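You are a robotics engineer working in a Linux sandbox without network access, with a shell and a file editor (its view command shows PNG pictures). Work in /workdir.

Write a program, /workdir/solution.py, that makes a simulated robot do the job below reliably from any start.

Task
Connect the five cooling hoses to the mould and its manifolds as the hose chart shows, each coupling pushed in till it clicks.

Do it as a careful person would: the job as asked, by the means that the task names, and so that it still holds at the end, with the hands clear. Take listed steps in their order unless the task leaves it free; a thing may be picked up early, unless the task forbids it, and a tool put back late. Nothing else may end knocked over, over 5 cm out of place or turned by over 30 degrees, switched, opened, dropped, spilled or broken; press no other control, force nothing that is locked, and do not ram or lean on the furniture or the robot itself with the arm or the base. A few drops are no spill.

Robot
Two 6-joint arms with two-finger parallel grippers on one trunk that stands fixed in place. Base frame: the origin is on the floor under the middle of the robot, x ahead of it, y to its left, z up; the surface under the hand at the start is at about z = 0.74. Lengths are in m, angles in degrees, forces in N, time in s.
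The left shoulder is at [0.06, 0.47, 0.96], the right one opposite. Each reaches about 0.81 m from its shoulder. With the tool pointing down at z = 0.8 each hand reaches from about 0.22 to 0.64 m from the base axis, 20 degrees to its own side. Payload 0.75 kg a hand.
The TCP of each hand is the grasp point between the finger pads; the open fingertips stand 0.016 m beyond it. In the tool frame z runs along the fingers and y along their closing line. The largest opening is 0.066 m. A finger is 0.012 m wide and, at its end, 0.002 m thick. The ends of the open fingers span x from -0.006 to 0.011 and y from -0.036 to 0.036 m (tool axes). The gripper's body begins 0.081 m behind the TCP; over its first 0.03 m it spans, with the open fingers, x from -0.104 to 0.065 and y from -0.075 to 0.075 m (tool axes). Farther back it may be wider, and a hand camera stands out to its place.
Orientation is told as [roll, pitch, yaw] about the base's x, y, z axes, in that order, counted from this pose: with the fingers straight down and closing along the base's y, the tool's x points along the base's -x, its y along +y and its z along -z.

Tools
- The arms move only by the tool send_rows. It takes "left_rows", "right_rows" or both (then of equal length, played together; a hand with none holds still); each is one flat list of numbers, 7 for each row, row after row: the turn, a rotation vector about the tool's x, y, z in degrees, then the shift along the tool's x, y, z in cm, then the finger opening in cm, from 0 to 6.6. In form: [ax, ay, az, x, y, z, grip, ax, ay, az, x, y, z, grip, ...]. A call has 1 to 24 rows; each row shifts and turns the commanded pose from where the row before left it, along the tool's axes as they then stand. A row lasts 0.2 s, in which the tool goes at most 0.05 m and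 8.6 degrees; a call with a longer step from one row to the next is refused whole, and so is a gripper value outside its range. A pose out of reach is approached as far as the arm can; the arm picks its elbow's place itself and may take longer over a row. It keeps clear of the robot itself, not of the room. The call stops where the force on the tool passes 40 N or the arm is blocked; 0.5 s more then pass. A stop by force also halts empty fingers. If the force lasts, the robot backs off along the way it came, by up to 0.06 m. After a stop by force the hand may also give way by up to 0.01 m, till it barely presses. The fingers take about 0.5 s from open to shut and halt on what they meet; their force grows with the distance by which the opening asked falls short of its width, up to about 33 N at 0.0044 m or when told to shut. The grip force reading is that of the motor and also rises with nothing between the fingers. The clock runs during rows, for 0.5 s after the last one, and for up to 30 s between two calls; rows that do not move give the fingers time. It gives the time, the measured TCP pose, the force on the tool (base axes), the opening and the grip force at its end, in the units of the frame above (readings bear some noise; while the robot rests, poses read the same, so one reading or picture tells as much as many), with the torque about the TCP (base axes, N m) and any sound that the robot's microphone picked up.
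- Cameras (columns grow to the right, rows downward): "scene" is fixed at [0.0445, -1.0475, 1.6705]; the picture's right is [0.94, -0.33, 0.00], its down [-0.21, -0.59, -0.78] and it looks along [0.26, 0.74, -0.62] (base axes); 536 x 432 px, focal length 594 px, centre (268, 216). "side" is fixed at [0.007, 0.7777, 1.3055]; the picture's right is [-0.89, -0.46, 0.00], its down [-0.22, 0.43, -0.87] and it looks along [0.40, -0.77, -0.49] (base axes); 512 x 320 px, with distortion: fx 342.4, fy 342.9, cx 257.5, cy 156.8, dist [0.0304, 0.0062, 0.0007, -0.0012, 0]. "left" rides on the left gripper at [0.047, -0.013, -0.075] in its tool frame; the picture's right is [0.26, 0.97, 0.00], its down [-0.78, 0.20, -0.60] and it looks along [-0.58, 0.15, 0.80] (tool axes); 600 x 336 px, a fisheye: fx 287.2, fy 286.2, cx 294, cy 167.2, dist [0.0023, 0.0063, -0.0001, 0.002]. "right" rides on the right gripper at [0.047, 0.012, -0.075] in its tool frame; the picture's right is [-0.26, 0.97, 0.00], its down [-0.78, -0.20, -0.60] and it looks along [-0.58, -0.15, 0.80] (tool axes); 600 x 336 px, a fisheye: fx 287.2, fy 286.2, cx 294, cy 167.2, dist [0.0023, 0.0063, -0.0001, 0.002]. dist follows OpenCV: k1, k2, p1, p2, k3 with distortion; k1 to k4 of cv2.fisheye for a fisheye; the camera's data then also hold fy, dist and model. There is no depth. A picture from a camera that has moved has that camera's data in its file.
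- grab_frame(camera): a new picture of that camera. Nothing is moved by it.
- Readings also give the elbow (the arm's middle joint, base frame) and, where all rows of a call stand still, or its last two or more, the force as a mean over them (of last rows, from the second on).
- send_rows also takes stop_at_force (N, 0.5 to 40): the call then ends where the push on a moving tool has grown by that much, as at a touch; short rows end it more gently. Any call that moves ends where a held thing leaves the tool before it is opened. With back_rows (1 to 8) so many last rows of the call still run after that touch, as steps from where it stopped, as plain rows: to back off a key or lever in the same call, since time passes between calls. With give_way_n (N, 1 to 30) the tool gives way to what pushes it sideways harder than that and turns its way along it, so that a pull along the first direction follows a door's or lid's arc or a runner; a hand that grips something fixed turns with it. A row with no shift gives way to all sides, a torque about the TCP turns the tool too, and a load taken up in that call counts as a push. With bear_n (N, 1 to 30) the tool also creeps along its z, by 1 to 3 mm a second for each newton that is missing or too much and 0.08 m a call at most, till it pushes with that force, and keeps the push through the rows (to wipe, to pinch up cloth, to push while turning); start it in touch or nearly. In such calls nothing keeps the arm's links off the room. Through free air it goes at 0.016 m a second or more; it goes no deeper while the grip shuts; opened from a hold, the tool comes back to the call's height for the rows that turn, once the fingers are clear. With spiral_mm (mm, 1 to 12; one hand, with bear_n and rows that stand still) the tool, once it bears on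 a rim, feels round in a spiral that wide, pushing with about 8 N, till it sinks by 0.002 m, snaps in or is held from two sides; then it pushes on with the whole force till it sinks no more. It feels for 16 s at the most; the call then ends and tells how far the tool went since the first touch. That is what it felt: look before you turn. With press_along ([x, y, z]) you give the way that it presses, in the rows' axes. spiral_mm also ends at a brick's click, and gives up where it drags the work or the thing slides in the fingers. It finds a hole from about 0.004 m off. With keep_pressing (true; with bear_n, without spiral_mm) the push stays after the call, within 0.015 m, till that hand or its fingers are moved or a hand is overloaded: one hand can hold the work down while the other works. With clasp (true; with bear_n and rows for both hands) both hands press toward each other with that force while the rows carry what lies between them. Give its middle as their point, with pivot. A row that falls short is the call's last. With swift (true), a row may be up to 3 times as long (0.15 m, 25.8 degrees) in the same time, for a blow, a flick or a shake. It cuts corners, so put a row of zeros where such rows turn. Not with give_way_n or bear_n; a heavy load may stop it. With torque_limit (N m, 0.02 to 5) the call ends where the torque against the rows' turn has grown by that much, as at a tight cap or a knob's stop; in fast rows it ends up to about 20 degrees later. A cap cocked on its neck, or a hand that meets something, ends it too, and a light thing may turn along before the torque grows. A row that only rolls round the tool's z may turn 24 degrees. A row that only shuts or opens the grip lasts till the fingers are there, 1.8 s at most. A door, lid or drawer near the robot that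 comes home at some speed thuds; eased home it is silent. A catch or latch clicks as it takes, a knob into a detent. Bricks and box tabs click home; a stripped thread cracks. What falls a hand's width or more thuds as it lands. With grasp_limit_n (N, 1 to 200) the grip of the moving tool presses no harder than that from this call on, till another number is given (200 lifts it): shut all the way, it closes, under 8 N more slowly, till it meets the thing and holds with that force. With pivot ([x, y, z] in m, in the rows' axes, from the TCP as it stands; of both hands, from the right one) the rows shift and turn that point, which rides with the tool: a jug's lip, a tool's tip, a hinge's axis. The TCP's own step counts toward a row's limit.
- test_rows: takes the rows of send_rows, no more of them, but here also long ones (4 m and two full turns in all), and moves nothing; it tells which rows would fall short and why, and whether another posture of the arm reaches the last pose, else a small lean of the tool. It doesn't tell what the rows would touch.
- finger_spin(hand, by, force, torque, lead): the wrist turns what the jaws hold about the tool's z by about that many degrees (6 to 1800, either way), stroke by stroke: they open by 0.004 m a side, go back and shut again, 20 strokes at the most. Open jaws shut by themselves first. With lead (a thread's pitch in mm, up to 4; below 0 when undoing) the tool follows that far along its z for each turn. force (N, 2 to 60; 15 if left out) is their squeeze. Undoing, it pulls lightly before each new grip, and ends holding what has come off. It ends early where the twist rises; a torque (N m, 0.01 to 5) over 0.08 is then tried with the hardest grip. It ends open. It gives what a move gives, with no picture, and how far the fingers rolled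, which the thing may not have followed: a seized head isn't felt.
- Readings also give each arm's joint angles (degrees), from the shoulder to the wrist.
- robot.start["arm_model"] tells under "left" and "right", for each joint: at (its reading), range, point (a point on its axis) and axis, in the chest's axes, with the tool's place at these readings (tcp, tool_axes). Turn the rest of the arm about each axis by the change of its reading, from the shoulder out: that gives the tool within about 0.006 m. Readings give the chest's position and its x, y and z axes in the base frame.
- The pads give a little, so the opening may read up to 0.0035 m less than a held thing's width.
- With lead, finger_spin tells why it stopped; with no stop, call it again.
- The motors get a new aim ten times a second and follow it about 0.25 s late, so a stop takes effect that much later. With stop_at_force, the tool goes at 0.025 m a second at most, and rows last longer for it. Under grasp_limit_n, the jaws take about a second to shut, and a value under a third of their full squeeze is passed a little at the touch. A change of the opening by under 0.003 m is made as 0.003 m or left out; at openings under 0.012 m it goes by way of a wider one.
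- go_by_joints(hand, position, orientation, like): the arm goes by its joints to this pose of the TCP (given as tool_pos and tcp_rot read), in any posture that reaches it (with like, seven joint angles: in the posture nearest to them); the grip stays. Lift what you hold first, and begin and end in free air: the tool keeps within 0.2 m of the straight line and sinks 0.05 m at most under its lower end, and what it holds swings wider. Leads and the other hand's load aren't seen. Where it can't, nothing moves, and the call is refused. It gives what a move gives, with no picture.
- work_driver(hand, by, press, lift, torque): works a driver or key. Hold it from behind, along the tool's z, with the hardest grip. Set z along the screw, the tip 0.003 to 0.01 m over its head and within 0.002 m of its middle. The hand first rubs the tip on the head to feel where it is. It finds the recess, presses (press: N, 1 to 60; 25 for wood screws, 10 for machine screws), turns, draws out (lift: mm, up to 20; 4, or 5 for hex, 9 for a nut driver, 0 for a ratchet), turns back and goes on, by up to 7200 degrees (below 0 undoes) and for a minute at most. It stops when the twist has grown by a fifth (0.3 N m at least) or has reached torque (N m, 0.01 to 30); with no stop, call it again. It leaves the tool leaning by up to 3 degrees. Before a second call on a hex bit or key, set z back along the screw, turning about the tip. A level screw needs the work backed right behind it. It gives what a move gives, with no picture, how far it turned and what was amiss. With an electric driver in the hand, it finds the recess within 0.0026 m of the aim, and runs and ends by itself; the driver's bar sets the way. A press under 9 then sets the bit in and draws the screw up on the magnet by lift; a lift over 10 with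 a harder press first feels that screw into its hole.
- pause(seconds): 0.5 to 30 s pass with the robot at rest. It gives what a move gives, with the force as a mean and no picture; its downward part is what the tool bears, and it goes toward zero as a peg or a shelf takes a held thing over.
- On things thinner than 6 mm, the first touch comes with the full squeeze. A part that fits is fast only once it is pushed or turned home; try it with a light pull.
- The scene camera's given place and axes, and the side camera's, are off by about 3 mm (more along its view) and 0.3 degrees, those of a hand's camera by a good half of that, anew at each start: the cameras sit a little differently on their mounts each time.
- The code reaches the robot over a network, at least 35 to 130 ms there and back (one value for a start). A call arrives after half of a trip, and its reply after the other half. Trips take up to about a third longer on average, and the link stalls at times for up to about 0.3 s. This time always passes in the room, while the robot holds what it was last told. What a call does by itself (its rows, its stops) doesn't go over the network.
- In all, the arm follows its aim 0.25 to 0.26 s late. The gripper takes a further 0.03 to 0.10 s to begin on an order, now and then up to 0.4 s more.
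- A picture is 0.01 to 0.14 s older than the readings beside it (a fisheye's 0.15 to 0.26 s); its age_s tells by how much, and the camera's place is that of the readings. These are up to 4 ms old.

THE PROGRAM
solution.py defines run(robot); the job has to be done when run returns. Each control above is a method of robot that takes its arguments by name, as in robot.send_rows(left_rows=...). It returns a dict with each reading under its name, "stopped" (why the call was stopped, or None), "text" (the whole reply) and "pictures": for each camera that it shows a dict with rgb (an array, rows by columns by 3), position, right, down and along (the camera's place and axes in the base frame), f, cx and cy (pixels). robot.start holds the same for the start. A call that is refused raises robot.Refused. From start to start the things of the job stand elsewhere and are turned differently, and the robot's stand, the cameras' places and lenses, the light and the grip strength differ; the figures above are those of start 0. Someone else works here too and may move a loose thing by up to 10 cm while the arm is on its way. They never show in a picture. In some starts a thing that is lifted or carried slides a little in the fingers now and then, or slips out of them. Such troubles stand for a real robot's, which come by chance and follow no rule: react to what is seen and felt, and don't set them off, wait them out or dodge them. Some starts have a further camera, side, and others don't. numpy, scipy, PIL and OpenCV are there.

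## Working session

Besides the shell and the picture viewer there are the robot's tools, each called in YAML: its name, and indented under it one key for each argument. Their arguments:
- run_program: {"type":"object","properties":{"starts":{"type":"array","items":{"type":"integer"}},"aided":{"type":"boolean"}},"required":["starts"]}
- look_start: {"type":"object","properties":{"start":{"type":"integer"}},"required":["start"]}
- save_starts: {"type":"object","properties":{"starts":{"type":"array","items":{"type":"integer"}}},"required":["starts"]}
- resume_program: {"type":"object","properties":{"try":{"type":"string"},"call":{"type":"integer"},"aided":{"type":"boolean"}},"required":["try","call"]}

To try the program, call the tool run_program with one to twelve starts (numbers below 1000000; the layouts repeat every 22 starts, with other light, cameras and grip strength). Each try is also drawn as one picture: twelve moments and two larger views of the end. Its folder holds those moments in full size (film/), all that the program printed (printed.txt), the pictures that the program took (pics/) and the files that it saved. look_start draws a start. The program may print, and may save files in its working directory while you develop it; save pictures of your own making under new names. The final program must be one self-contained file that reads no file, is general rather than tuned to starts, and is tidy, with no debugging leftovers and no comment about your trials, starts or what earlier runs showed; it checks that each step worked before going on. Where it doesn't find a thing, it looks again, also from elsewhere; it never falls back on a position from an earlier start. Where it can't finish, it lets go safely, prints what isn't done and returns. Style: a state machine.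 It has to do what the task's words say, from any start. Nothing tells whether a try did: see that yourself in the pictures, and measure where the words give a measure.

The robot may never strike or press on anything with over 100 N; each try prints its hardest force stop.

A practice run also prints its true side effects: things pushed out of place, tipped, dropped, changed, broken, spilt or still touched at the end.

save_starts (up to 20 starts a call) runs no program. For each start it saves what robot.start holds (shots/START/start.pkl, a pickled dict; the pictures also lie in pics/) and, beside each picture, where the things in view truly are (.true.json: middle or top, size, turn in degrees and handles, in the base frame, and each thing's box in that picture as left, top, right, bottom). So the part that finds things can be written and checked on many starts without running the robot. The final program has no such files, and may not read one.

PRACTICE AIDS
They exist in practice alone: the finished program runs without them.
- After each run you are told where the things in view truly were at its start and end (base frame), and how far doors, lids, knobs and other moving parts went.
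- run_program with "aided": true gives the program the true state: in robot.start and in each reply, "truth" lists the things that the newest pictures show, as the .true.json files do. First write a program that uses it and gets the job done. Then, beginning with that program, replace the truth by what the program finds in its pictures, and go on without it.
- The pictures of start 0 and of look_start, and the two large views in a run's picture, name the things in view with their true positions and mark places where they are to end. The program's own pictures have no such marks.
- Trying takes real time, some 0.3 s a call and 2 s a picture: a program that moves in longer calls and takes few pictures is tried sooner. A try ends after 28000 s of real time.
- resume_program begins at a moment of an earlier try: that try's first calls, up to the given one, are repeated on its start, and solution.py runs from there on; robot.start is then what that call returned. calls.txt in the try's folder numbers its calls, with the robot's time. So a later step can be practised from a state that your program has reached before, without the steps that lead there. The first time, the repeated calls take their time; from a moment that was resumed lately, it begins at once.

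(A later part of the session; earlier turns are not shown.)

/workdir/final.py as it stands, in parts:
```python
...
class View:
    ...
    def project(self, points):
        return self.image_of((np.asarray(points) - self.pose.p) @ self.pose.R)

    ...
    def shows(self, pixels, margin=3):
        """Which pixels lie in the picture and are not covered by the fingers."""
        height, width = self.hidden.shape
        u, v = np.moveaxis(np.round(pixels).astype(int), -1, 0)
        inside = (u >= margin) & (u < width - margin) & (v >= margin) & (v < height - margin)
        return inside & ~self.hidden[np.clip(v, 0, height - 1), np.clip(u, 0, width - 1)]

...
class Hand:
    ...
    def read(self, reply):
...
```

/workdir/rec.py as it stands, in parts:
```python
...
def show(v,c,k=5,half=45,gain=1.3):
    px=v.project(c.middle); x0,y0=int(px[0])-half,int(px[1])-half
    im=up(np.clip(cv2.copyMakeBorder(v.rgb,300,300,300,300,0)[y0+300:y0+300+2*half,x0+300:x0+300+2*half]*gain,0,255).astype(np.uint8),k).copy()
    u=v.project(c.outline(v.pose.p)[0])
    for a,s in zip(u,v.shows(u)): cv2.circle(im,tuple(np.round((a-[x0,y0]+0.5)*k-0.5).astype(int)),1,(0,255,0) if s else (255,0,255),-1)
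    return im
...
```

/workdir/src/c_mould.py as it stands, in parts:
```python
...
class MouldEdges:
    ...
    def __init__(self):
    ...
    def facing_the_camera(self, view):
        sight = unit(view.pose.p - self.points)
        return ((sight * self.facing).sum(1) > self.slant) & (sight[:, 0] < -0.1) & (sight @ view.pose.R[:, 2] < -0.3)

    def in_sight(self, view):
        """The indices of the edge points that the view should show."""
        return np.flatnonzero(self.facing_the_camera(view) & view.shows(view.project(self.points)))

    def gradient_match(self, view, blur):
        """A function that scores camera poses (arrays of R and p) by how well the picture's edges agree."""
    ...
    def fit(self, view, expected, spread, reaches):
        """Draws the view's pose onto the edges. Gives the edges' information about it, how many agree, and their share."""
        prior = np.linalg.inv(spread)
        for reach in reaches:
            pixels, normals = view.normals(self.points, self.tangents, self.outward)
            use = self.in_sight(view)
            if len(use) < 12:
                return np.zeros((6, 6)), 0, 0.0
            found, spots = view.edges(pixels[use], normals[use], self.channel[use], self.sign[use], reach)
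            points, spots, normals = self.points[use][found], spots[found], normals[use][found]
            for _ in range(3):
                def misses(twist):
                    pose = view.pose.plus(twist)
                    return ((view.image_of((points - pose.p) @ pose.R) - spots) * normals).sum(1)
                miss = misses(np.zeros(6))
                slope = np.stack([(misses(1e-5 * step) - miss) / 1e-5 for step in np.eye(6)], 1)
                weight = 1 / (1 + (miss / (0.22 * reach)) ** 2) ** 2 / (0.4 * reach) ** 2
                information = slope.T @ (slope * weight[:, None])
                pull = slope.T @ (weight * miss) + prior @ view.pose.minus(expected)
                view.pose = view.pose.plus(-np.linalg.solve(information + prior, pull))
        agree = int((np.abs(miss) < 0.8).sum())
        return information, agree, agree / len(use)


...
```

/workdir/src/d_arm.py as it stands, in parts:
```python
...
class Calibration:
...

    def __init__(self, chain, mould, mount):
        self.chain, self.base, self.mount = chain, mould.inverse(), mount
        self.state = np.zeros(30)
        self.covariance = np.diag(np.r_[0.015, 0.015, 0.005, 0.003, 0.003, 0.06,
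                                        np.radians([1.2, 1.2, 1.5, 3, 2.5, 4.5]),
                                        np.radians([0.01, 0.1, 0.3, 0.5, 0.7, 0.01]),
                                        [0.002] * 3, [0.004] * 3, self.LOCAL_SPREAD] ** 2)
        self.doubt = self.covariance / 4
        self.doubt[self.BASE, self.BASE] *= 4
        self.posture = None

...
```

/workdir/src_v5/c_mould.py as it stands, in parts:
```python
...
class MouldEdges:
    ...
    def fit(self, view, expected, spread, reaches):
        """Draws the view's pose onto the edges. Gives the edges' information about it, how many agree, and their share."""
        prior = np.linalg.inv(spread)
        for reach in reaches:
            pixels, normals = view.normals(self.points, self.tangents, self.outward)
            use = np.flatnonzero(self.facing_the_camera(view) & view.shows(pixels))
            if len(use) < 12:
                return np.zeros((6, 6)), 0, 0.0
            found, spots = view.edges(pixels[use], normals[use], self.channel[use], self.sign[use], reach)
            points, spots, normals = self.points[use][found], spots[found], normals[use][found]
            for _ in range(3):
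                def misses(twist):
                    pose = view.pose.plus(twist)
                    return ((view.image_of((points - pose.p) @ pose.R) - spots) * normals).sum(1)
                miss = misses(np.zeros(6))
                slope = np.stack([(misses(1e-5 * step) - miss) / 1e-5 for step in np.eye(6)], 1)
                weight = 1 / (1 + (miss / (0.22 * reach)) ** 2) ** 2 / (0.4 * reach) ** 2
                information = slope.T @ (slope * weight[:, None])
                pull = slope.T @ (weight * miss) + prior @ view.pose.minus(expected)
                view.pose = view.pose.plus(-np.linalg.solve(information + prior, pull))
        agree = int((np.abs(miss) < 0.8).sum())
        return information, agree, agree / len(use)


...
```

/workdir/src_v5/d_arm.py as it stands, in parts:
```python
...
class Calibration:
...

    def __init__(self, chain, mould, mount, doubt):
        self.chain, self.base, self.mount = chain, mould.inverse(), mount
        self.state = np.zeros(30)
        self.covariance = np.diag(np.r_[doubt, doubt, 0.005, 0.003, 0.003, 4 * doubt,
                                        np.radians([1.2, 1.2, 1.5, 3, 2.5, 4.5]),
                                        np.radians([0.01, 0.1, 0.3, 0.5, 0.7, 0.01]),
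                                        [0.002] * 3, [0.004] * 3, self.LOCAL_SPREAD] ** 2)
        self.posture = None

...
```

```bash
cd /workdir; cat src/i_job.py
```

```text
# ---------------------------------------------------------------- the job

TRAVEL_HEIGHT, CARRY_HEIGHT, AIM_ABOVE = 0.14, 0.082, 0.0005
CATCH_DEPTH, SNUG_DEPTH = 0.0116, 0.0134
STATIONS = np.arange(-0.525, 0.56, 0.105)
MOST_SETBACKS, MOST_MOVES = 14, 32


class Presser:
    """Pushes a held coupling into its port with a given force, and keeps it straight meanwhile.

    The arm is soft across its length and must not be led too far, so a hard push also leans away from the shoulder.
    The last of the push comes from bending the wrist, while the friction in the shoulder and the elbow bears the load.
    """

    LONGEST_LEAD = 0.070

    def __init__(self, hand, held, mouth, roll):
        self.hand, self.held, self.mouth, self.roll = hand, held, mouth, roll
        self.first, self.strictness = hand.pose, 0.0
        self.play = np.clip(300 * (self.posture(mouth + 0.01 * X) - self.posture(mouth)), -1, 1) * hand.PLAY
        self.trim, self.lift, self.anchor, self.first_reading = np.zeros(6), 0.0, hand.q, len(hand.sounds)

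    @property
    def clicked(self):
        return self.hand.heard("snap", self.first_reading) or self.hand.heard("click", self.first_reading)

    def tip(self):
        """Where the coupling's tip is, from the port's mouth."""
        return self.hand.pose(self.held.at(NOSE_TIP)) - self.mouth

    def posture(self, tip):
        """The joint angles that hold the tip at this place; from press to press the coupling is set straighter."""
        R = between(self.first, presenting(self.held, tip, self.roll), self.strictness).R
        q = self.hand.calibration.joints_for(Pose(R, tip - R @ self.held.at(NOSE_TIP)), self.hand.q)
        return self.hand.q if q is None else q

    def press(self, force, bend=0.0):
        hand = self.hand
        if not bend:
            self.anchor = self.posture(self.mouth + self.tip())
            self.trim = np.clip(self.trim + 0.4 * (self.anchor - hand.q), -0.02, 0.02)
            self.strictness = min(1.0, self.strictness + 0.25)
        self.lift = np.clip(self.lift - 1500 * (self.tip()[2] - AIM_ABOVE), -6, 6)
        away = -Y if hand.side == "left" else Y
        for aside in np.arange(0, 0.8, 0.025):
            push = force * (X + aside * away - 0.12 * Z) + self.lift * (force > 0) * Z
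            aim = self.anchor + self.trim + np.sign(force) * self.play + hand.lead_for(push, self.mouth)
            if np.linalg.norm(hand.chain.pose(aim + hand.SAG).p - hand.chain.pose(self.anchor).p) < self.LONGEST_LEAD:
                break
        aim[4] -= math.radians(bend)
        stopped = hand.command([(hand.q + hand.play + aim) / 2, aim])
        note("  press %.0f/%.1f" % (force + bend, force * aside), (hand.pose(self.held.at(NOSE_TIP)) - self.mouth) * 1e3, hand.force, hand.sounds[-1], stopped or "", "b%.1f" % bend, np.degrees(np.arcsin((hand.pose.R @ self.held.axis)[1:])))  #DBG
        return stopped

    def push_home(self):
        """Pushes harder and harder till the coupling clicks, jams or takes all the force there is; then on to its stop; then eases off."""
        force = bend = 0.0
        while not self.clicked:
            reading = np.linalg.norm(self.hand.force)
            if force < 12 or force < 26 and reading < (25 if self.tip()[0] > 0.01 else 28):
                force += 4 if force < 16 and reading < 21 else 2
            elif bend < 2.3:
                bend += 0.4
            elif force < 26 and reading < 33:
                force += 1
            else:
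                break
            if self.press(force, bend):
                force = 0
                break
            if np.linalg.norm(self.tip()[1:]) > 0.004 or force > 18 and self.tip()[0] < 0.006:
                break
        if force and self.clicked:
            force = np.clip(force - 2, 17, 20)
            if not self.press(force) and np.linalg.norm(self.hand.force) < 28:
                self.press(force, 0.6)
        if force:
            self.press(force / 2)
        self.press(0)

    def stays_in(self, *pulls):
        """Pulls with these forces till the coupling gives way; tells whether it did not."""
        depth = self.tip()[0]
        for pull in pulls:
            if self.tip()[0] > 0.004:
                self.press(-pull)
        self.press(0)
        return self.tip()[0] > max(depth - 0.003, 0.004)

    def take_up_play(self):
        """Sets a latched coupling back against its stop after a pull."""
        self.press(13)
        self.press(0)


class Job:
    """The state machine: each state is a method that gives the next one."""

    def __init__(self, robot):
        self.robot = robot
        self.hands = [Hand(robot, side) for side in SIDES]
        self.planner = Planner(self.hands)
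        self.latched, self.tried, self.not_snug, self.pushed_again, self.hoses = set(), set(), set(), set(), []
        self.move = self.hand = self.spot = self.entry = self.target = self.held = self.taken = None
        self.setbacks = self.moves_made = self.pushes = 0

    def run(self):
        state = self.find_the_mould
        state = getattr(self, getattr(self, "resume_at", "find_the_mould"))  #DBG
        while state:
            note("--", state.__name__)  #DBG
            try:
                state = state()
            except (Trouble, self.robot.Refused, np.linalg.LinAlgError) as trouble:
                print("Setback:", trouble)
                self.setbacks += 1
                state = self.let_go if state in (self.recover, self.lay_down) else self.recover

    # Moving about and looking

    def station(self, hand, y, near=False):
        return Pose(tool_axes(0, 6, 0), [-0.15 if near else max(-0.3, hand.calibration.base(0.225 * X)[0]), y, 0.2])

    def travel(self, hand, target, grip=WIDE_OPEN):
        """Goes to the target over everything on the table, after the other hand has made room."""
        self.make_room(hand, target.p[1])
        corners = [pose.shifted(max(0.0, TRAVEL_HEIGHT - pose.p[2]) * Z) for pose in (hand.pose, target)]
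        hand.go(*corners, target, grip=grip, pace=0.045)

    def make_room(self, hand, y):
        other = self.hands[hand is self.hands[0]]
        outward = 1 if other.side == "left" else -1
        if (other.pose.p[1] - y) * outward < 0.34:
            other.go(other.pose.shifted(max(0.0, TRAVEL_HEIGHT - other.pose.p[2]) * Z), self.station(other, y + 0.4 * outward), pace=0.045)

    def look_from(self, places, pose_at):
        """Views from these places along the table, each taken by the nearer hand that reaches it."""
        middle, views = self.hands[0].calibration.base(np.array([0.3, 0, 1]))[1], []
        takers = {y: min((hand for hand in self.hands if hand.ease_of(pose_at(hand, y)) > 2),
                         key=lambda hand: (y > middle) != (hand.side == "left"), default=None) for y in places}
        for hand in sorted(self.hands, key=lambda hand: abs(hand.pose.p[1] - middle)):
            own = sorted(y for y in places if takers[y] is hand)
            nearer_end = own and abs(own[-1] - hand.pose.p[1]) < abs(own[0] - hand.pose.p[1])
            for y in own[::-1] if nearer_end else own:
                self.travel(hand, pose_at(hand, y))
                views.append(hand.look())
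        return views

    def near_station(self, hand, y):
        return self.station(hand, y, near=True)

    def read_table(self, views):
        """Finds the couplings and the hoses between them. Tells whether all were found beyond doubt."""
        plugged = [coupling_in(port, PORT_COLOUR[port]) for port in sorted(self.latched)]
        loose, hoses, sure = loose_couplings(views, plugged), [], True
        note("loose", " ".join("%s(%.0f,%.0f,%.0f|%.0f|%.2f)" % (c.colour[:3], *c.middle * 1e3, math.degrees(math.atan2(c.axis[1], c.axis[0])), c.score) for c in loose))  #DBG
        for colour, pairs in CHART.items():
            for port in itertools.chain(*pairs):
                depth = seated_depth(views, port) if port not in self.latched and port in self.tried else None
                if depth is not None:
                    plugged.append(coupling_in(port, colour, depth))
                    loose = [c for c in loose if np.linalg.norm(c.middle - plugged[-1].middle) > 0.012]
            ends = [c for c in plugged + loose if c.colour == colour][:2 * len(pairs) + 1]
            found, margin = trace_hoses(views, ends, len(pairs))
            note("  ", colour, "%.1f" % margin, ["%.1f" % hose.score for hose in found])  #DBG
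            hoses, sure = hoses + found, sure and len(found) == len(pairs) and margin > 5
        self.hoses = hoses
        snapshot(self, views, loose + plugged)  #DBG
        for end in loose:
            if end.middle[2] < 0.0125:
                end.middle[2], end.axis = LYING_HEIGHT, unit(end.axis * (1, 1, 0))
        return sure

    def sighted(self, expected):
        """The coupling as the working hand's camera now shows it."""
        view, lying, shifts = self.hand.look(), expected.middle[2] < 0.0125, np.arange(-0.012, 0.0121, 0.0015)
        near = [np.r_[x, y, 0, turn * np.cross(Z, expected.axis)] for x, y, turn in combinations_of(shifts, shifts, np.arange(-0.2, 0.21, 0.1))]
        spread = np.diag([0.003, 0.003, 0.0008 if lying else 0.002, 0.08, 0.08, 0.03 if lying else 0.06]) ** 2
        seen = max((guess.fitted([view], spread, (9, 6, 4, 3, 2)) for guess in (expected, likeliest(view, expected, np.array(near)))),
                   key=lambda fit: fit.agree)
        score = likeness(view, seen.middle[None], seen.axis[None])[0][COLOURS.index(seen.colour), 0]
        note("  seen", (seen.middle - expected.middle) * 1e3, seen.agree, "%.2f" % score, view.agree)  #DBG
        if seen.agree < 12 or score < (0.55 if seen.agree < 20 else 0.45):
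            raise Trouble("the coupling is no longer where it lay")
        if lying:
            seen.middle[2], seen.axis = LYING_HEIGHT, unit(seen.axis * (1, 1, 0))
        return seen

    def measure_held(self):
        """Finds the coupling between the fingers, where it may have slid."""
        view = view_of_the_grip(self.hand.look(), self.hand.calibration.mount)
        held, match, slid = found_in_grip(view, self.taken)
        note("  held", held.middle * 1e3, held.axis, "%.1f" % match, "SLID" * int(slid))  #DBG
        if match < 7 or not self.hand.holds_coupling():
            raise Trouble("the coupling does not show between the fingers")
        self.held, self.taken = held, held if slid else self.taken

    def tip_offset(self):
        return self.hand.pose(self.held.at(NOSE_TIP)) - port_mouth(self.move.port)

    def before_port(self, gap):
        return presenting(self.held, port_mouth(self.move.port) + AIM_ABOVE * Z - gap * X, self.move.roll)

    def way_over_to(self, goal):
        """Poses that take the held coupling up, clear of the mould and over to the goal."""
        def above(pose, gap):
            nose = pose(self.held.at(NOSE_TIP))
            return pose.shifted(max(0.0, CARRY_HEIGHT - nose[2]) * Z + min(0.0, -gap - nose[0]) * X * (abs(nose[1]) < 0.32))

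        start = self.hand.pose
        lifted = above(start, 0.03)
        back = start.shifted((lifted.p - start.p) * X)
        clear = lifted.shifted(min(0.0, -0.04 - lifted(self.held.at(NOSE_TIP))[0]) * X)
        return back, lifted, clear, above(goal, 0.04), goal

    # States

    def find_the_mould(self):
        views = [View(self.robot.start["pictures"][hand.side], hand.side, hand.opening) for hand in self.hands]
        for hand, view, mould in zip(self.hands, views, find_mould(views)):
            mount = camera_mount(view, hand.reported.inverse() @ view.reported)
            hand.calibration = Calibration(hand.chain, mould, mount)
            hand.calibration.moved_to(hand.q)
            hand.calibration.locate(view, hand.q)
            hand.white = mat_colour(view)
        for hand in self.hands:
            outward, sightings = 1 if hand.side == "left" else -1, 0
            for y, yaw in ((0.2, 15), (0.42, 40), (0.3, 25), (0.1, 10), (0.15, 30)):
                if sightings < 2:
                    self.travel(hand, Pose(tool_axes(0, -5, -yaw * outward), [-0.18, y * outward, 0.15]))
                    sightings += hand.look().located
            note(hand.side, sightings)  #DBG
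            if not sightings:
                print("The mould was not found.")
                return self.finish
        return self.survey

    def survey(self):
        """Looks over the part of the table where work is left; where something is missing, looks again from nearer."""
        if len(self.latched) == len(PORT_Y) or any(hand.heard("pop") for hand in self.hands):
            return self.inspect
        places = [PORT_Y[port] for port in PORT_Y if port not in self.latched]
        places += [y for hose in self.hoses if {end.port for end in hose.ends} - self.latched for y in hose.path[:, 1]]
        wanted = (STATIONS > min(places) - 0.1) & (STATIONS < max(places) + 0.1) | (len(self.hoses) < 5)
        far_off = {round(end.middle[1], 1) for hose in self.hoses for end in hose.ends if end.port is None and end.middle[0] > -0.025}
        views = self.look_from(STATIONS[wanted], self.station) + self.look_from(far_off, self.near_station)
        if not self.read_table(views):
            views += self.look_from(STATIONS[~wanted], self.station) + self.look_from(STATIONS[:-1] + 0.05, self.near_station)
            self.read_table(views)
        return self.choose

    def choose(self):
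        if self.setbacks >= MOST_SETBACKS or self.moves_made >= MOST_MOVES:
            return self.finish
        self.moves_made += 1
        seated = [(hose, end) for hose in self.hoses for end in hose.ends if end.port and end.port not in self.latched]
        moves = [move for hose, end in seated for move in self.planner.ways(hose, end, [end.port], things_round(self.hoses, end)).values()
                 if move.roll is not None]
        for move in moves or self.planner.moves(self.hoses, self.latched | {end.port for _, end in seated}):
            self.spot = self.planner.spot_for(move, self.hoses) if move.roll is None else None
            if self.spot or move.roll is not None:
                self.move, self.hand = move, move.hand
                note("move", move.hand.side, move.end.colour, move.end.middle * 1e3, move.port, vars(move.grip), "roll", move.roll, "cost %.2f" % move.cost, self.spot and self.spot.middle * 1e3)  #DBG
                return self.approach
        self.move = None
        raise Trouble("no coupling is seen that can be taken")

    def approach(self):
        """Brings the open fingers over the coupling. Where hoses hang near it, the fingers go down shut and then part them."""
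        hand, grip, coupling = self.hand, self.move.grip, self.move.end
        self.make_room(hand, PORT_Y[self.move.port])
        self.entry = self.planner.way_in(self.move, self.hoses)
        if self.entry is None:
            self.travel(hand, grip.pose(coupling).shifted(0.06 * Z), grip.opening)
            self.target = self.sighted(coupling)
            hand.go(grip.pose(self.target).shifted(0.024 * Z), pace=0.02)
            return self.pick
        self.target = coupling
        over = grip.pose(coupling).shifted(np.interp(coupling.middle[0], (-0.15, -0.1), (0.021, 0.027)) * Z)
        self.travel(hand, over.shifted(self.entry + 0.04 * Z), 0)
        for height in (0.015, 0.0):
            hand.settle(PINCH, over(PINCH) + self.entry + height * Z)
            note("  lower", self.entry * 1e3, (hand.pose(PINCH) - over(PINCH) - self.entry) * 1e3, hand.force)  #DBG
        if np.linalg.norm(self.entry) > 0.004:
            hand.go(over.shifted(self.entry / 2 + 0.003 * Z), pace=0.01)
            note("  entry", (hand.pose(PINCH) - over(PINCH) - self.entry / 2) * 1e3, hand.force)  #DBG
            hand.go(over, pace=0.01)
            note("  entry", (hand.pose(PINCH) - over(PINCH)) * 1e3, hand.force)  #DBG
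            hand.settle(PINCH, over(PINCH))
        hand.set_grip(grip.opening)
        note("  opened", (hand.pose(PINCH) - over(PINCH)) * 1e3, hand.force)  #DBG
        return self.pick

    def pick(self):
        """Lowers the fingers round the coupling and shuts them; from under a hose it is drawn out the way the fingers came."""
        hand, grip, coupling = self.hand, self.move.grip, self.sighted(self.target)
        goal = grip.pose(coupling)
        if self.entry is not None:
            hand.settle(PINCH, goal(PINCH) + 0.016 * Z)
            note("  settled", (hand.pose(PINCH) - goal(PINCH)) * 1e3, hand.force)  #DBG
        for height in (0.012, 0.004, 0.0):
            borne = hand.force[2]
            stopped = hand.creep(hand.pose(PINCH), goal(PINCH) + height * Z, -Z)
            note("  down", (hand.pose(PINCH) - goal(PINCH)) * 1e3, hand.force)  #DBG
            if stopped or (hand.pose(PINCH) - goal(PINCH))[2] > 0.017:
                break
            if height < 0.01 and hand.force[2] > max(borne + 6, 10):
                hand.go(hand.pose.shifted(0.0005 * Z))
                break
        short = (hand.pose(PINCH) - goal(PINCH))[2]
        if short > 0.009:
            raise Trouble("something keeps the fingers from the coupling")
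        if hand.set_grip(0):
            hand.set_grip(0)
        note("  shut", hand.opening, (hand.pose(PINCH) - goal(PINCH)) * 1e3)  #DBG
        if not hand.holds_coupling():
            raise Trouble("the fingers did not close on one coupling")
        held = coupling.moved(hand.pose.inverse())
        self.held = self.taken = Coupling(held.colour, held.middle * (1, 0, 1), held.axis * (1, 0, 1))
        self.pushes = 0
        if self.entry is not None:
            hand.go(hand.pose.shifted(0.008 * Z), hand.pose.shifted(self.entry + 0.012 * Z), pace=0.012)
        if short > 0.0045 and not self.move.end.port:
            self.spot = self.planner.spot_for(self.move, self.hoses)
        note("  taken", self.held.middle * 1e3, self.held.axis)  #DBG
        return self.push if self.move.end.port else self.lay_down if self.spot else self.carry

    def carry(self):
        self.hand.go(*self.way_over_to(self.before_port(0.038)), pace=0.025)
        return self.aim

    def aim(self):
        """Brings the coupling's tip into the port's mouth. Friction and the hose's pull hold the hand off its aim; that is made up for."""
        hand, mouth, allowance = self.hand, port_mouth(self.move.port) + AIM_ABOVE * Z, np.zeros(3)

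        def miss():
            return (self.tip_offset() - AIM_ABOVE * Z) * (0, 1, 1)

        def creep_to(gap):
            if hand.creep(hand.pose(self.held.at(NOSE_TIP)), mouth - gap * X, X):
                raise Trouble("the coupling met something before its port")
            note("  tip", self.tip_offset() * 1e3)  #DBG

        self.measure_held()
        for tolerance in np.linspace(0.0015, 0.0027, 6):
            if hand.ease_of(self.before_port(-HOME_DEPTH)) < 2:
                raise Trouble("the coupling has turned too far in the fingers")
            hand.go(*(self.before_port(gap).shifted(allowance) for gap in (0.035, 0.022)), pace=0.012)
            note("  tip", self.tip_offset() * 1e3, hand.pose.R @ self.held.axis)  #DBG
            if np.linalg.norm(miss()) < 0.006:
                for gap in (0.015, 0.01, 0.006, 0.0035):
                    creep_to(gap)
                    if gap in (0.015, 0.006):
                        self.measure_held()
                if np.linalg.norm(miss()) < tolerance:
                    creep_to(0.001)
                    creep_to(-0.001)
                    return self.push
            allowance = np.clip(allowance - 0.8 * miss(), -0.02, 0.02)
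        raise Trouble("the coupling cannot be brought before its port")

    def push(self):
        """Pushes the coupling in till it clicks and tries it with a light pull. With no click, it is drawn out for a new try."""
        hand, port, seated = self.hand, self.move.port, self.move.end.port and not self.pushes
        presser = Presser(hand, self.held, port_mouth(port), self.move.roll)
        self.tried.add(port)
        self.pushes += 1
        if not seated:
            hand.play = presser.play
        presser.push_home()
        if not hand.holds_coupling():
            raise Trouble("the coupling slipped from the fingers")
        if presser.clicked or seated and port in self.not_snug:
            if presser.stays_in(6):
                presser.take_up_play()
                self.latched.add(port)
                self.pushed_again |= {port} if seated else set()
                return self.let_go
        elif presser.stays_in(6, 10, 14, 18, 22):
            self.held = None
            raise Trouble("the coupling sticks in its port, but no click was heard")
        self.planner.failed_pushes.append((hand.side, port))
        hand.go(hand.pose.shifted(-0.025 * X), pace=0.01)
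        if self.pushes == 3:
            raise Trouble("the coupling did not click")
        self.taken = self.held
        return self.aim

    def lay_down(self):
        goal = presenting(self.held, self.spot.at(NOSE_TIP) + 0.002 * Z, self.move.grip.roll, self.spot.axis)
        self.hand.go(*self.way_over_to(goal)[:-1], goal.shifted(0.03 * Z), pace=0.025)
        self.measure_held()
        goal = presenting(self.held, self.spot.at(NOSE_TIP) + 0.002 * Z, self.move.grip.roll, self.spot.axis)
        self.hand.go(goal, pace=0.01)
        return self.let_go

    def let_go(self):
        self.held = None
        for hand in self.hands:
            if hand.pose.p[2] < 0.1 or hand.grip == 0:
                hand.set_grip(0.028)
                try:
                    hand.go(hand.pose.shifted(0.05 * Z - 0.01 * X), pace=0.02)
                except Trouble as trouble:
                    print("Setback:", trouble)
        return self.survey if self.setbacks < MOST_SETBACKS else self.finish

    def recover(self):
        """Notes what went wrong, so that the next try differs, and finds a place for a coupling that is still held."""
        if self.move:
            self.planner.setbacks.append((self.move.end.middle, self.hand.side, self.move.grip.lean))
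        if self.held and self.hand.holds_coupling():
            self.spot = self.planner.spot_for(self.move, self.hoses)
            if self.spot:
                return self.lay_down
        return self.let_go

    def inspect(self):
        """Looks at the latched couplings from close by to see that they are still home; at a doubtful one from two more sides."""
        def close_by(_, y):
            return Pose(tool_axes(0, -5, 0), [-0.12, y, 0.13])

        def doubtful():
            depths = {port: seated_depth(views, port) or 0.0 for port in sorted(self.latched)}
            return {port: depth for port, depth in depths.items() if depth < (CATCH_DEPTH if port in self.pushed_again else SNUG_DEPTH)}

        places = [y for y in (-0.2385, -0.09, 0.0, 0.09, 0.2385) if any(abs(PORT_Y[port] - y) < 0.03 for port in self.latched)]
        views = self.look_from(places, close_by)
        views += self.look_from({PORT_Y[port] + aside for port in doubtful() for aside in (-0.02, 0.02)}, close_by)
        short = doubtful()
        self.latched -= set(short)
        self.not_snug = {port for port, depth in short.items() if depth >= CATCH_DEPTH}
        for hand in self.hands:
            hand.sounds.clear()
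        return self.finish if len(self.latched) == len(PORT_Y) else self.survey

    def finish(self):
        for hand, y in zip(self.hands, (0.3, -0.3)):
            try:
                self.travel(hand, self.station(hand, y))
            except (Trouble, self.robot.Refused) as trouble:
                print("Setback:", trouble)
        missing = [port for port in PORT_Y if port not in self.latched]
        print("Not connected: ports " + ", ".join(missing) if missing else "All five hoses are connected.")


def run(robot):
    Job(robot).run()
```

```bash
cd /workdir; cp -r src src_v6_selfcorrect; cp src_v5/d_arm.py src/d_arm.py
python3 - <<'E'
import re
p='src/d_arm.py'; s=open(p).read()
s=s.replace("def __init__(self, chain, mould, mount, doubt):","def __init__(self, chain, mould, mount):").replace("np.r_[doubt, doubt, 0.005, 0.003, 0.003, 4 * doubt,","np.r_[0.015, 0.015, 0.005, 0.003, 0.003, 0.06,")
open(p,'w').write(s)
p='src/c_mould.py'; s=open(p).read()
s=s.replace('''    def in_sight(self, view):
        """The indices of the edge points that the view should show."""
        return np.flatnonzero(self.facing_the_camera(view) & view.shows(view.project(self.points)))

''','').replace("use = self.in_sight(view)","use = np.flatnonzero(self.facing_the_camera(view) & view.shows(pixels))")
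open(p,'w').write(s)
E
diff -r src src_v5 | head -100; python3 build.py; cat t25.py; python3 unused.py final.py
```

```text
diff -r src/c_mould.py src_v5/c_mould.py
131,132c131,132
< def mould_likeness(view, yaws, origins):
<     """How well the brass and the colours in one picture agree with the mould at each of these yaws and places in the base frame."""
---
> def find_mould(view):
>     """The mould's frame in the base frame, roughly, from the brass and the colours in one picture."""
140,157c140,150
<     marks, scores = np.array(marks), []
<     for yaw in yaws:
<         u, v = np.moveaxis(view.project(origins[..., None, :] + marks[:, :3] @ rotation(yaw * Z).T), -1, 0)
<         scores.append(ndimage.map_coordinates(maps, [np.broadcast_to(marks[:, 3], u.shape), v, u], order=0) @ marks[:, 4])
<     return np.array(scores)
< 
< 
< def find_mould(views):
<     """The mould's frame in the base frame, roughly, as each of the two hands sees it.
< 
<     A hand may see only one end of the mould, so what the other sees near the same place counts too.
<     """
<     yaws = np.radians(np.arange(-24, 25, 2))
<     origins = np.stack(np.broadcast_arrays(np.arange(0.40, 0.70, 0.005)[:, None], np.arange(-0.25, 0.25, 0.005), TABLE_HEIGHT), -1)
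<     scores = [mould_likeness(view, yaws, origins) for view in views]
<     for own, other in (scores, scores[::-1]):
<         turn, *place = np.unravel_index((own + ndimage.maximum_filter(other, (9, 15, 15))).argmax(), own.shape)
<         yield Pose(rotation(yaws[turn] * Z), origins[tuple(place)])
---
>     marks = np.array(marks)
>     x, y = (g.ravel() for g in np.meshgrid(np.arange(0.40, 0.70, 0.005), np.arange(-0.25, 0.25, 0.005)))
>     origins = np.stack([x, y, np.full_like(x, TABLE_HEIGHT)], 1)
>     best = (-np.inf, None)
>     for yaw in np.radians(np.arange(-24, 25, 2)):
>         R = rotation(yaw * Z)
>         u, v = np.moveaxis(view.project(origins[:, None] + marks[:, :3] @ R.T), -1, 0)
>         scores = ndimage.map_coordinates(maps, [np.broadcast_to(marks[:, 3], u.shape), v, u], order=0) @ marks[:, 4]
>         if scores.max() > best[0]:
>             best = (scores.max(), Pose(R, origins[scores.argmax()]))
>     return best[1]
diff -r src/d_arm.py src_v5/d_arm.py
61c61
<     def __init__(self, chain, mould, mount):
---
>     def __init__(self, chain, mould, mount, doubt):
64c64
<         self.covariance = np.diag(np.r_[0.015, 0.015, 0.005, 0.003, 0.003, 0.06,
---
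>         self.covariance = np.diag(np.r_[doubt, doubt, 0.005, 0.003, 0.003, 4 * doubt,
diff -r src/i_job.py src_v5/i_job.py
220,221c220,221
<         views = [View(self.robot.start["pictures"][hand.side], hand.side, hand.opening) for hand in self.hands]
<         for hand, view, mould in zip(self.hands, views, find_mould(views)):
---
>         for hand in self.hands:
>             view = View(self.robot.start["pictures"][hand.side], hand.side, hand.opening)
223c223
<             hand.calibration = Calibration(hand.chain, mould, mount)
---
>             hand.calibration = Calibration(hand.chain, find_mould(view), mount, 0.015)
# first fix over all cached starts
import sys,glob,pickle,os,numpy as np,prog,math,time
from prog import *
from multiprocessing import Pool
OFF={0:0,1:50,2:100,3:50,4:50,5:-50,6:50,7:100,8:100,9:50,10:50,11:100,12:50,13:50,14:50,15:50,16:50,17:50,18:100,19:50,20:-50,21:-50}
class R: pass
def one(f):
    n=int(os.path.basename(f)[:-4]); r=R(); r.start=pickle.load(open(f,'rb')); out=[]
    hands=[Hand(r,s) for s in SIDES]; views=[View(r.start['pictures'][h.side],h.side,h.opening) for h in hands]
    Ms=list(find_mould(views))
    for h,v,M in zip(hands,views,Ms):
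        mount=camera_mount(v,h.reported.inverse()@v.reported); c=Calibration(h.chain,M,mount); c.moved_to(h.q); ok=c.locate(v,h.q)
        T=np.array([.485 if n%22==2 else .535,OFF[n%22]/1e3]); B=c.base.plus(c.state[c.BASE]).inverse()
        out.append([*(M.p[:2]-T)*1e3,math.degrees(math.atan2(M.R[1,0],M.R[0,0])),v.agree,*(B.p[:2]-T)*1e3,math.degrees(math.atan2(B.R[1,0],B.R[0,0]))])
    return n,out
if __name__=='__main__':
    np.set_printoptions(precision=0,suppress=True,linewidth=200); cv2.setNumThreads(1)
    with Pool(2) as p: Rr=p.map(one,sorted(glob.glob('cache/*.pkl')))
    for n,o in Rr:
        for s,x in zip(SIDES,o):
            if abs(x[2])>9 or max(abs(x[0]),abs(x[1]))>40 or x[3]<70: print(n,s,np.array(x))
    A=np.array([o for n,o in Rr]).reshape(-1,7); print(len(A)); print(np.percentile(np.abs(A),[0,5,50,90,99,100],axis=0)); print(A.std(0),A.mean(0))
unused LOCAL_SPREAD
unused LOCAL_RANGE
unused _
unused PLAY
unused SAG
unused STIFFNESS
unused LEANS
unused LONGEST_LEAD
unused BASE
unused OFFSET
unused GIVE
unused SEAT
unused LOCAL
156 1742
```

```bash
cd /workdir; cp final.py final_v6.py; cp prog.py prog_v6.py; rm -rf src_v6; cp -r src src_v6; cp final_v6.py solution.py; python3 -c "import ast;ast.parse(open('solution.py').read())"; grep -n "DBG\|note(\|snapshot" solution.py | head; sed -n 1,60p solution.py
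```

```text
"""Connects the five cooling hoses to the mould and its manifolds as the hose chart shows.

The hands' cameras find the mould, which then serves as the gauge for where each arm truly is. They also find the loose
couplings and trace the hoses between them. One coupling at a time is picked up, measured between the fingers, brought
before its port, pushed in till it clicks and tried with a light pull. At the end all ten are looked at from close by.
The state machine is the class Job at the end of this file.
"""

import copy
import itertools
import math

import cv2
import numpy as np
from scipy import ndimage
from scipy.spatial.transform import Rotation

# ---------------------------------------------------------------- geometry

X, Y, Z = np.eye(3)
SIDES = ("left", "right")


def unit(v):
    v = np.asarray(v, float)
    return v / (np.linalg.norm(v, axis=-1, keepdims=True) + 1e-12)


def combinations_of(*ranges):
    """All combinations of the ranges' values, one to a row."""
    return np.array(list(itertools.product(*ranges)), float)


def rotation(vector):
    return cv2.Rodrigues(np.asarray(vector, float))[0]


def rotation_vector(matrix):
    return cv2.Rodrigues(np.ascontiguousarray(matrix))[0].ravel() if np.trace(matrix) < 2.999 else \
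        np.array([matrix[2, 1] - matrix[1, 2], matrix[0, 2] - matrix[2, 0], matrix[1, 0] - matrix[0, 1]]) / 2


def orthonormal(matrix):
    u, _, v = np.linalg.svd(matrix)
    return u @ v


class Pose:
    """A rigid transform: rotation R and position p."""

    def __init__(self, R, p):
        self.R, self.p = R, np.asarray(p, float)

    def __matmul__(self, other):
        return Pose(self.R @ other.R, self.R @ other.p + self.p)

    def __call__(self, points):
        return np.asarray(points) @ self.R.T + self.p

    def inverse(self):
```

run_program:
  starts: [235,323,308,316]

```text
start 235: the program ran to its end; ended at 804 s after 596 calls; force stops 0; side effects: none; picture: runs/049_start235/film.png
truly, at the start (base frame, m): blue hose middle [0.34, 0.203, 0.745]; blue coupling middle [0.383, 0.316, 0.748], turned -52.0 degrees; blue coupling middle [0.471, 0.228, 0.748], turned -56.0 degrees; blue hose middle [0.309, 0.171, 0.748]; blue coupling middle [0.411, 0.23, 0.748], turned -86.0 degrees; blue coupling middle [0.422, 0.166, 0.748], turned -64.0 degrees; black hose middle [0.356, 0.054, 0.748]; black coupling middle [0.465, 0.096, 0.748], turned -102.0 degrees; black coupling middle [0.466, -0.025, 0.748], turned -104.0 degrees; red hose middle [0.301, 0.024, 0.745]; red coupling middle [0.429, 0.062, 0.748], turned -99.0 degrees; red coupling middle [0.388, -0.067, 0.748], turned -105.0 degrees; red hose middle [0.323, -0.192, 0.745]; red coupling middle [0.434, -0.13, 0.748], turned -89.0 degrees; red coupling middle [0.435, -0.25, 0.748], turned -89.0 degrees
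truly, at the end (base frame, m): blue hose middle [0.405, 0.236, 0.771]; blue coupling middle [0.513, 0.312, 0.79], turned -90.0 degrees; blue coupling middle [0.513, 0.162, 0.79], turned -90.0 degrees; blue hose middle [0.408, 0.169, 0.778]; blue coupling middle [0.513, 0.265, 0.79], turned -90.0 degrees; blue coupling middle [0.513, 0.073, 0.79], turned -90.0 degrees; black hose middle [0.404, 0.05, 0.776]; black coupling middle [0.513, 0.117, 0.79], turned -90.0 degrees; black coupling middle [0.513, -0.017, 0.79], turned -90.0 degrees; red hose middle [0.408, -0.068, 0.774]; red coupling middle [0.513, 0.027, 0.79], turned -90.0 degrees; red coupling middle [0.513, -0.165, 0.79], turned -90.0 degrees; red hose middle [0.406, -0.138, 0.771]; red coupling middle [0.513, -0.063, 0.79], turned -90.0 degrees; red coupling middle [0.513, -0.212, 0.79], turned -90.0 degrees
All five hoses are connected.

start 323: the program ran to its end; ended at 803 s after 596 calls; force stops 1, the hardest at 40 N; side effects: none; picture: runs/049_start323/film.png
truly, at the start (base frame, m): blue hose middle [0.34, 0.203, 0.745]; blue coupling middle [0.383, 0.316, 0.748], turned -52.0 degrees; blue coupling middle [0.471, 0.228, 0.748], turned -56.0 degrees; blue hose middle [0.309, 0.171, 0.748]; blue coupling middle [0.411, 0.23, 0.748], turned -86.0 degrees; blue coupling middle [0.422, 0.166, 0.748], turned -64.0 degrees; black hose middle [0.356, 0.054, 0.748]; black coupling middle [0.465, 0.096, 0.748], turned -102.0 degrees; black coupling middle [0.466, -0.025, 0.748], turned -104.0 degrees; red hose middle [0.301, 0.024, 0.745]; red coupling middle [0.429, 0.062, 0.748], turned -99.0 degrees; red coupling middle [0.388, -0.067, 0.748], turned -105.0 degrees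; red hose middle [0.323, -0.192, 0.745]; red coupling middle [0.434, -0.13, 0.748], turned -89.0 degrees; red coupling middle [0.435, -0.25, 0.748], turned -89.0 degrees
truly, at the end (base frame, m): blue hose middle [0.405, 0.236, 0.772]; blue coupling middle [0.513, 0.312, 0.79], turned -90.0 degrees; blue coupling middle [0.513, 0.162, 0.79], turned -90.0 degrees; blue hose middle [0.408, 0.169, 0.778]; blue coupling middle [0.513, 0.265, 0.79], turned -90.0 degrees; blue coupling middle [0.513, 0.073, 0.79], turned -90.0 degrees; black hose middle [0.404, 0.051, 0.774]; black coupling middle [0.513, 0.118, 0.79], turned -90.0 degrees; black coupling middle [0.513, -0.017, 0.79], turned -90.0 degrees; red hose middle [0.409, -0.068, 0.772]; red coupling middle [0.513, 0.028, 0.789], turned -91.0 degrees; red coupling middle [0.513, -0.165, 0.79], turned -90.0 degrees; red hose middle [0.406, -0.137, 0.77]; red coupling middle [0.513, -0.062, 0.79], turned -90.0 degrees; red coupling middle [0.513, -0.212, 0.79], turned -90.0 degrees
All five hoses are connected.

start 308: the program ran to its end; ended at 1030 s after 771 calls; force stops 1, the hardest at 40 N; side effects: none; picture: runs/049_start308/film.png
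truly, at the start (base frame, m): blue hose middle [0.402, 0.433, 0.745]; blue coupling middle [0.528, 0.422, 0.748], turned -123.0 degrees; blue coupling middle [0.463, 0.322, 0.748], turned -123.0 degrees; blue hose middle [0.323, 0.094, 0.745]; blue coupling middle [0.439, 0.144, 0.748], turned -95.0 degrees; blue coupling middle [0.428, 0.025, 0.748], turned -95.0 degrees; black hose middle [0.297, 0.005, 0.748]; black coupling middle [0.414, 0.054, 0.748], turned -93.0 degrees; black coupling middle [0.404, -0.058, 0.748], turned -93.0 degrees; red hose middle [0.319, -0.171, 0.745]; red coupling middle [0.437, -0.126, 0.748], turned -97.0 degrees; red coupling middle [0.421, -0.245, 0.748], turned -97.0 degrees; red hose middle [0.372, -0.422, 0.745]; red coupling middle [0.474, -0.347, 0.748], turned -82.0 degrees; red coupling middle [0.49, -0.466, 0.748], turned -82.0 degrees
truly, at the end (base frame, m): blue hose middle [0.405, 0.187, 0.772]; blue coupling middle [0.513, 0.262, 0.79], turned -90.0 degrees; blue coupling middle [0.513, 0.112, 0.79], turned -90.0 degrees; blue hose middle [0.41, 0.118, 0.769]; blue coupling middle [0.513, 0.215, 0.79], turned -90.0 degrees; blue coupling middle [0.513, 0.022, 0.79], turned -90.0 degrees; black hose middle [0.404, 0.0, 0.771]; black coupling middle [0.513, 0.068, 0.79], turned -90.0 degrees; black coupling middle [0.513, -0.067, 0.79], turned -90.0 degrees; red hose middle [0.408, -0.121, 0.775]; red coupling middle [0.513, -0.023, 0.79], turned -88.0 degrees; red coupling middle [0.513, -0.215, 0.79], turned -90.0 degrees; red hose middle [0.404, -0.187, 0.776]; red coupling middle [0.513, -0.113, 0.79], turned -90.0 degrees; red coupling middle [0.513, -0.262, 0.79], turned -90.0 degrees
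Setback: the coupling has turned too far in the fingers
All five hoses are connected.

start 316: the program ran to its end; ended at 804 s after 627 calls; force stops 0; side effects: none; picture: runs/049_start316/film.png
truly, at the start (base frame, m): blue hose middle [0.351, 0.397, 0.748]; blue coupling middle [0.418, 0.497, 0.748], turned -62.0 degrees; blue coupling middle [0.477, 0.411, 0.748], turned -59.0 degrees; blue hose middle [0.348, 0.281, 0.748]; blue coupling middle [0.465, 0.32, 0.748], turned -99.0 degrees; blue coupling middle [0.452, 0.212, 0.748], turned -99.0 degrees; black hose middle [0.359, 0.163, 0.745]; black coupling middle [0.432, 0.269, 0.748], turned -60.0 degrees; black coupling middle [0.484, 0.161, 0.748], turned -63.0 degrees; red hose middle [0.339, 0.034, 0.745]; red coupling middle [0.462, 0.076, 0.748], turned -97.0 degrees; red coupling middle [0.437, -0.041, 0.748], turned -99.0 degrees; red hose middle [0.33, -0.258, 0.745]; red coupling middle [0.454, -0.234, 0.748], turned -108.0 degrees; red coupling middle [0.418, -0.349, 0.748], turned -108.0 degrees
truly, at the end (base frame, m): blue hose middle [0.404, 0.287, 0.776]; blue coupling middle [0.513, 0.362, 0.79], turned -90.0 degrees; blue coupling middle [0.513, 0.213, 0.79], turned -90.0 degrees; blue hose middle [0.408, 0.219, 0.774]; blue coupling middle [0.513, 0.315, 0.79], turned -90.0 degrees; blue coupling middle [0.513, 0.123, 0.79], turned -90.0 degrees; black hose middle [0.404, 0.099, 0.772]; black coupling middle [0.513, 0.168, 0.79], turned -90.0 degrees; black coupling middle [0.513, 0.033, 0.79], turned -90.0 degrees; red hose middle [0.409, -0.018, 0.771]; red coupling middle [0.513, 0.078, 0.79], turned -90.0 degrees; red coupling middle [0.512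, -0.115, 0.79], turned -90.0 degrees; red hose middle [0.405, -0.087, 0.773]; red coupling middle [0.513, -0.013, 0.79], turned -89.0 degrees; red coupling middle [0.513, -0.162, 0.79], turned -90.0 degrees
All five hoses are connected.
```

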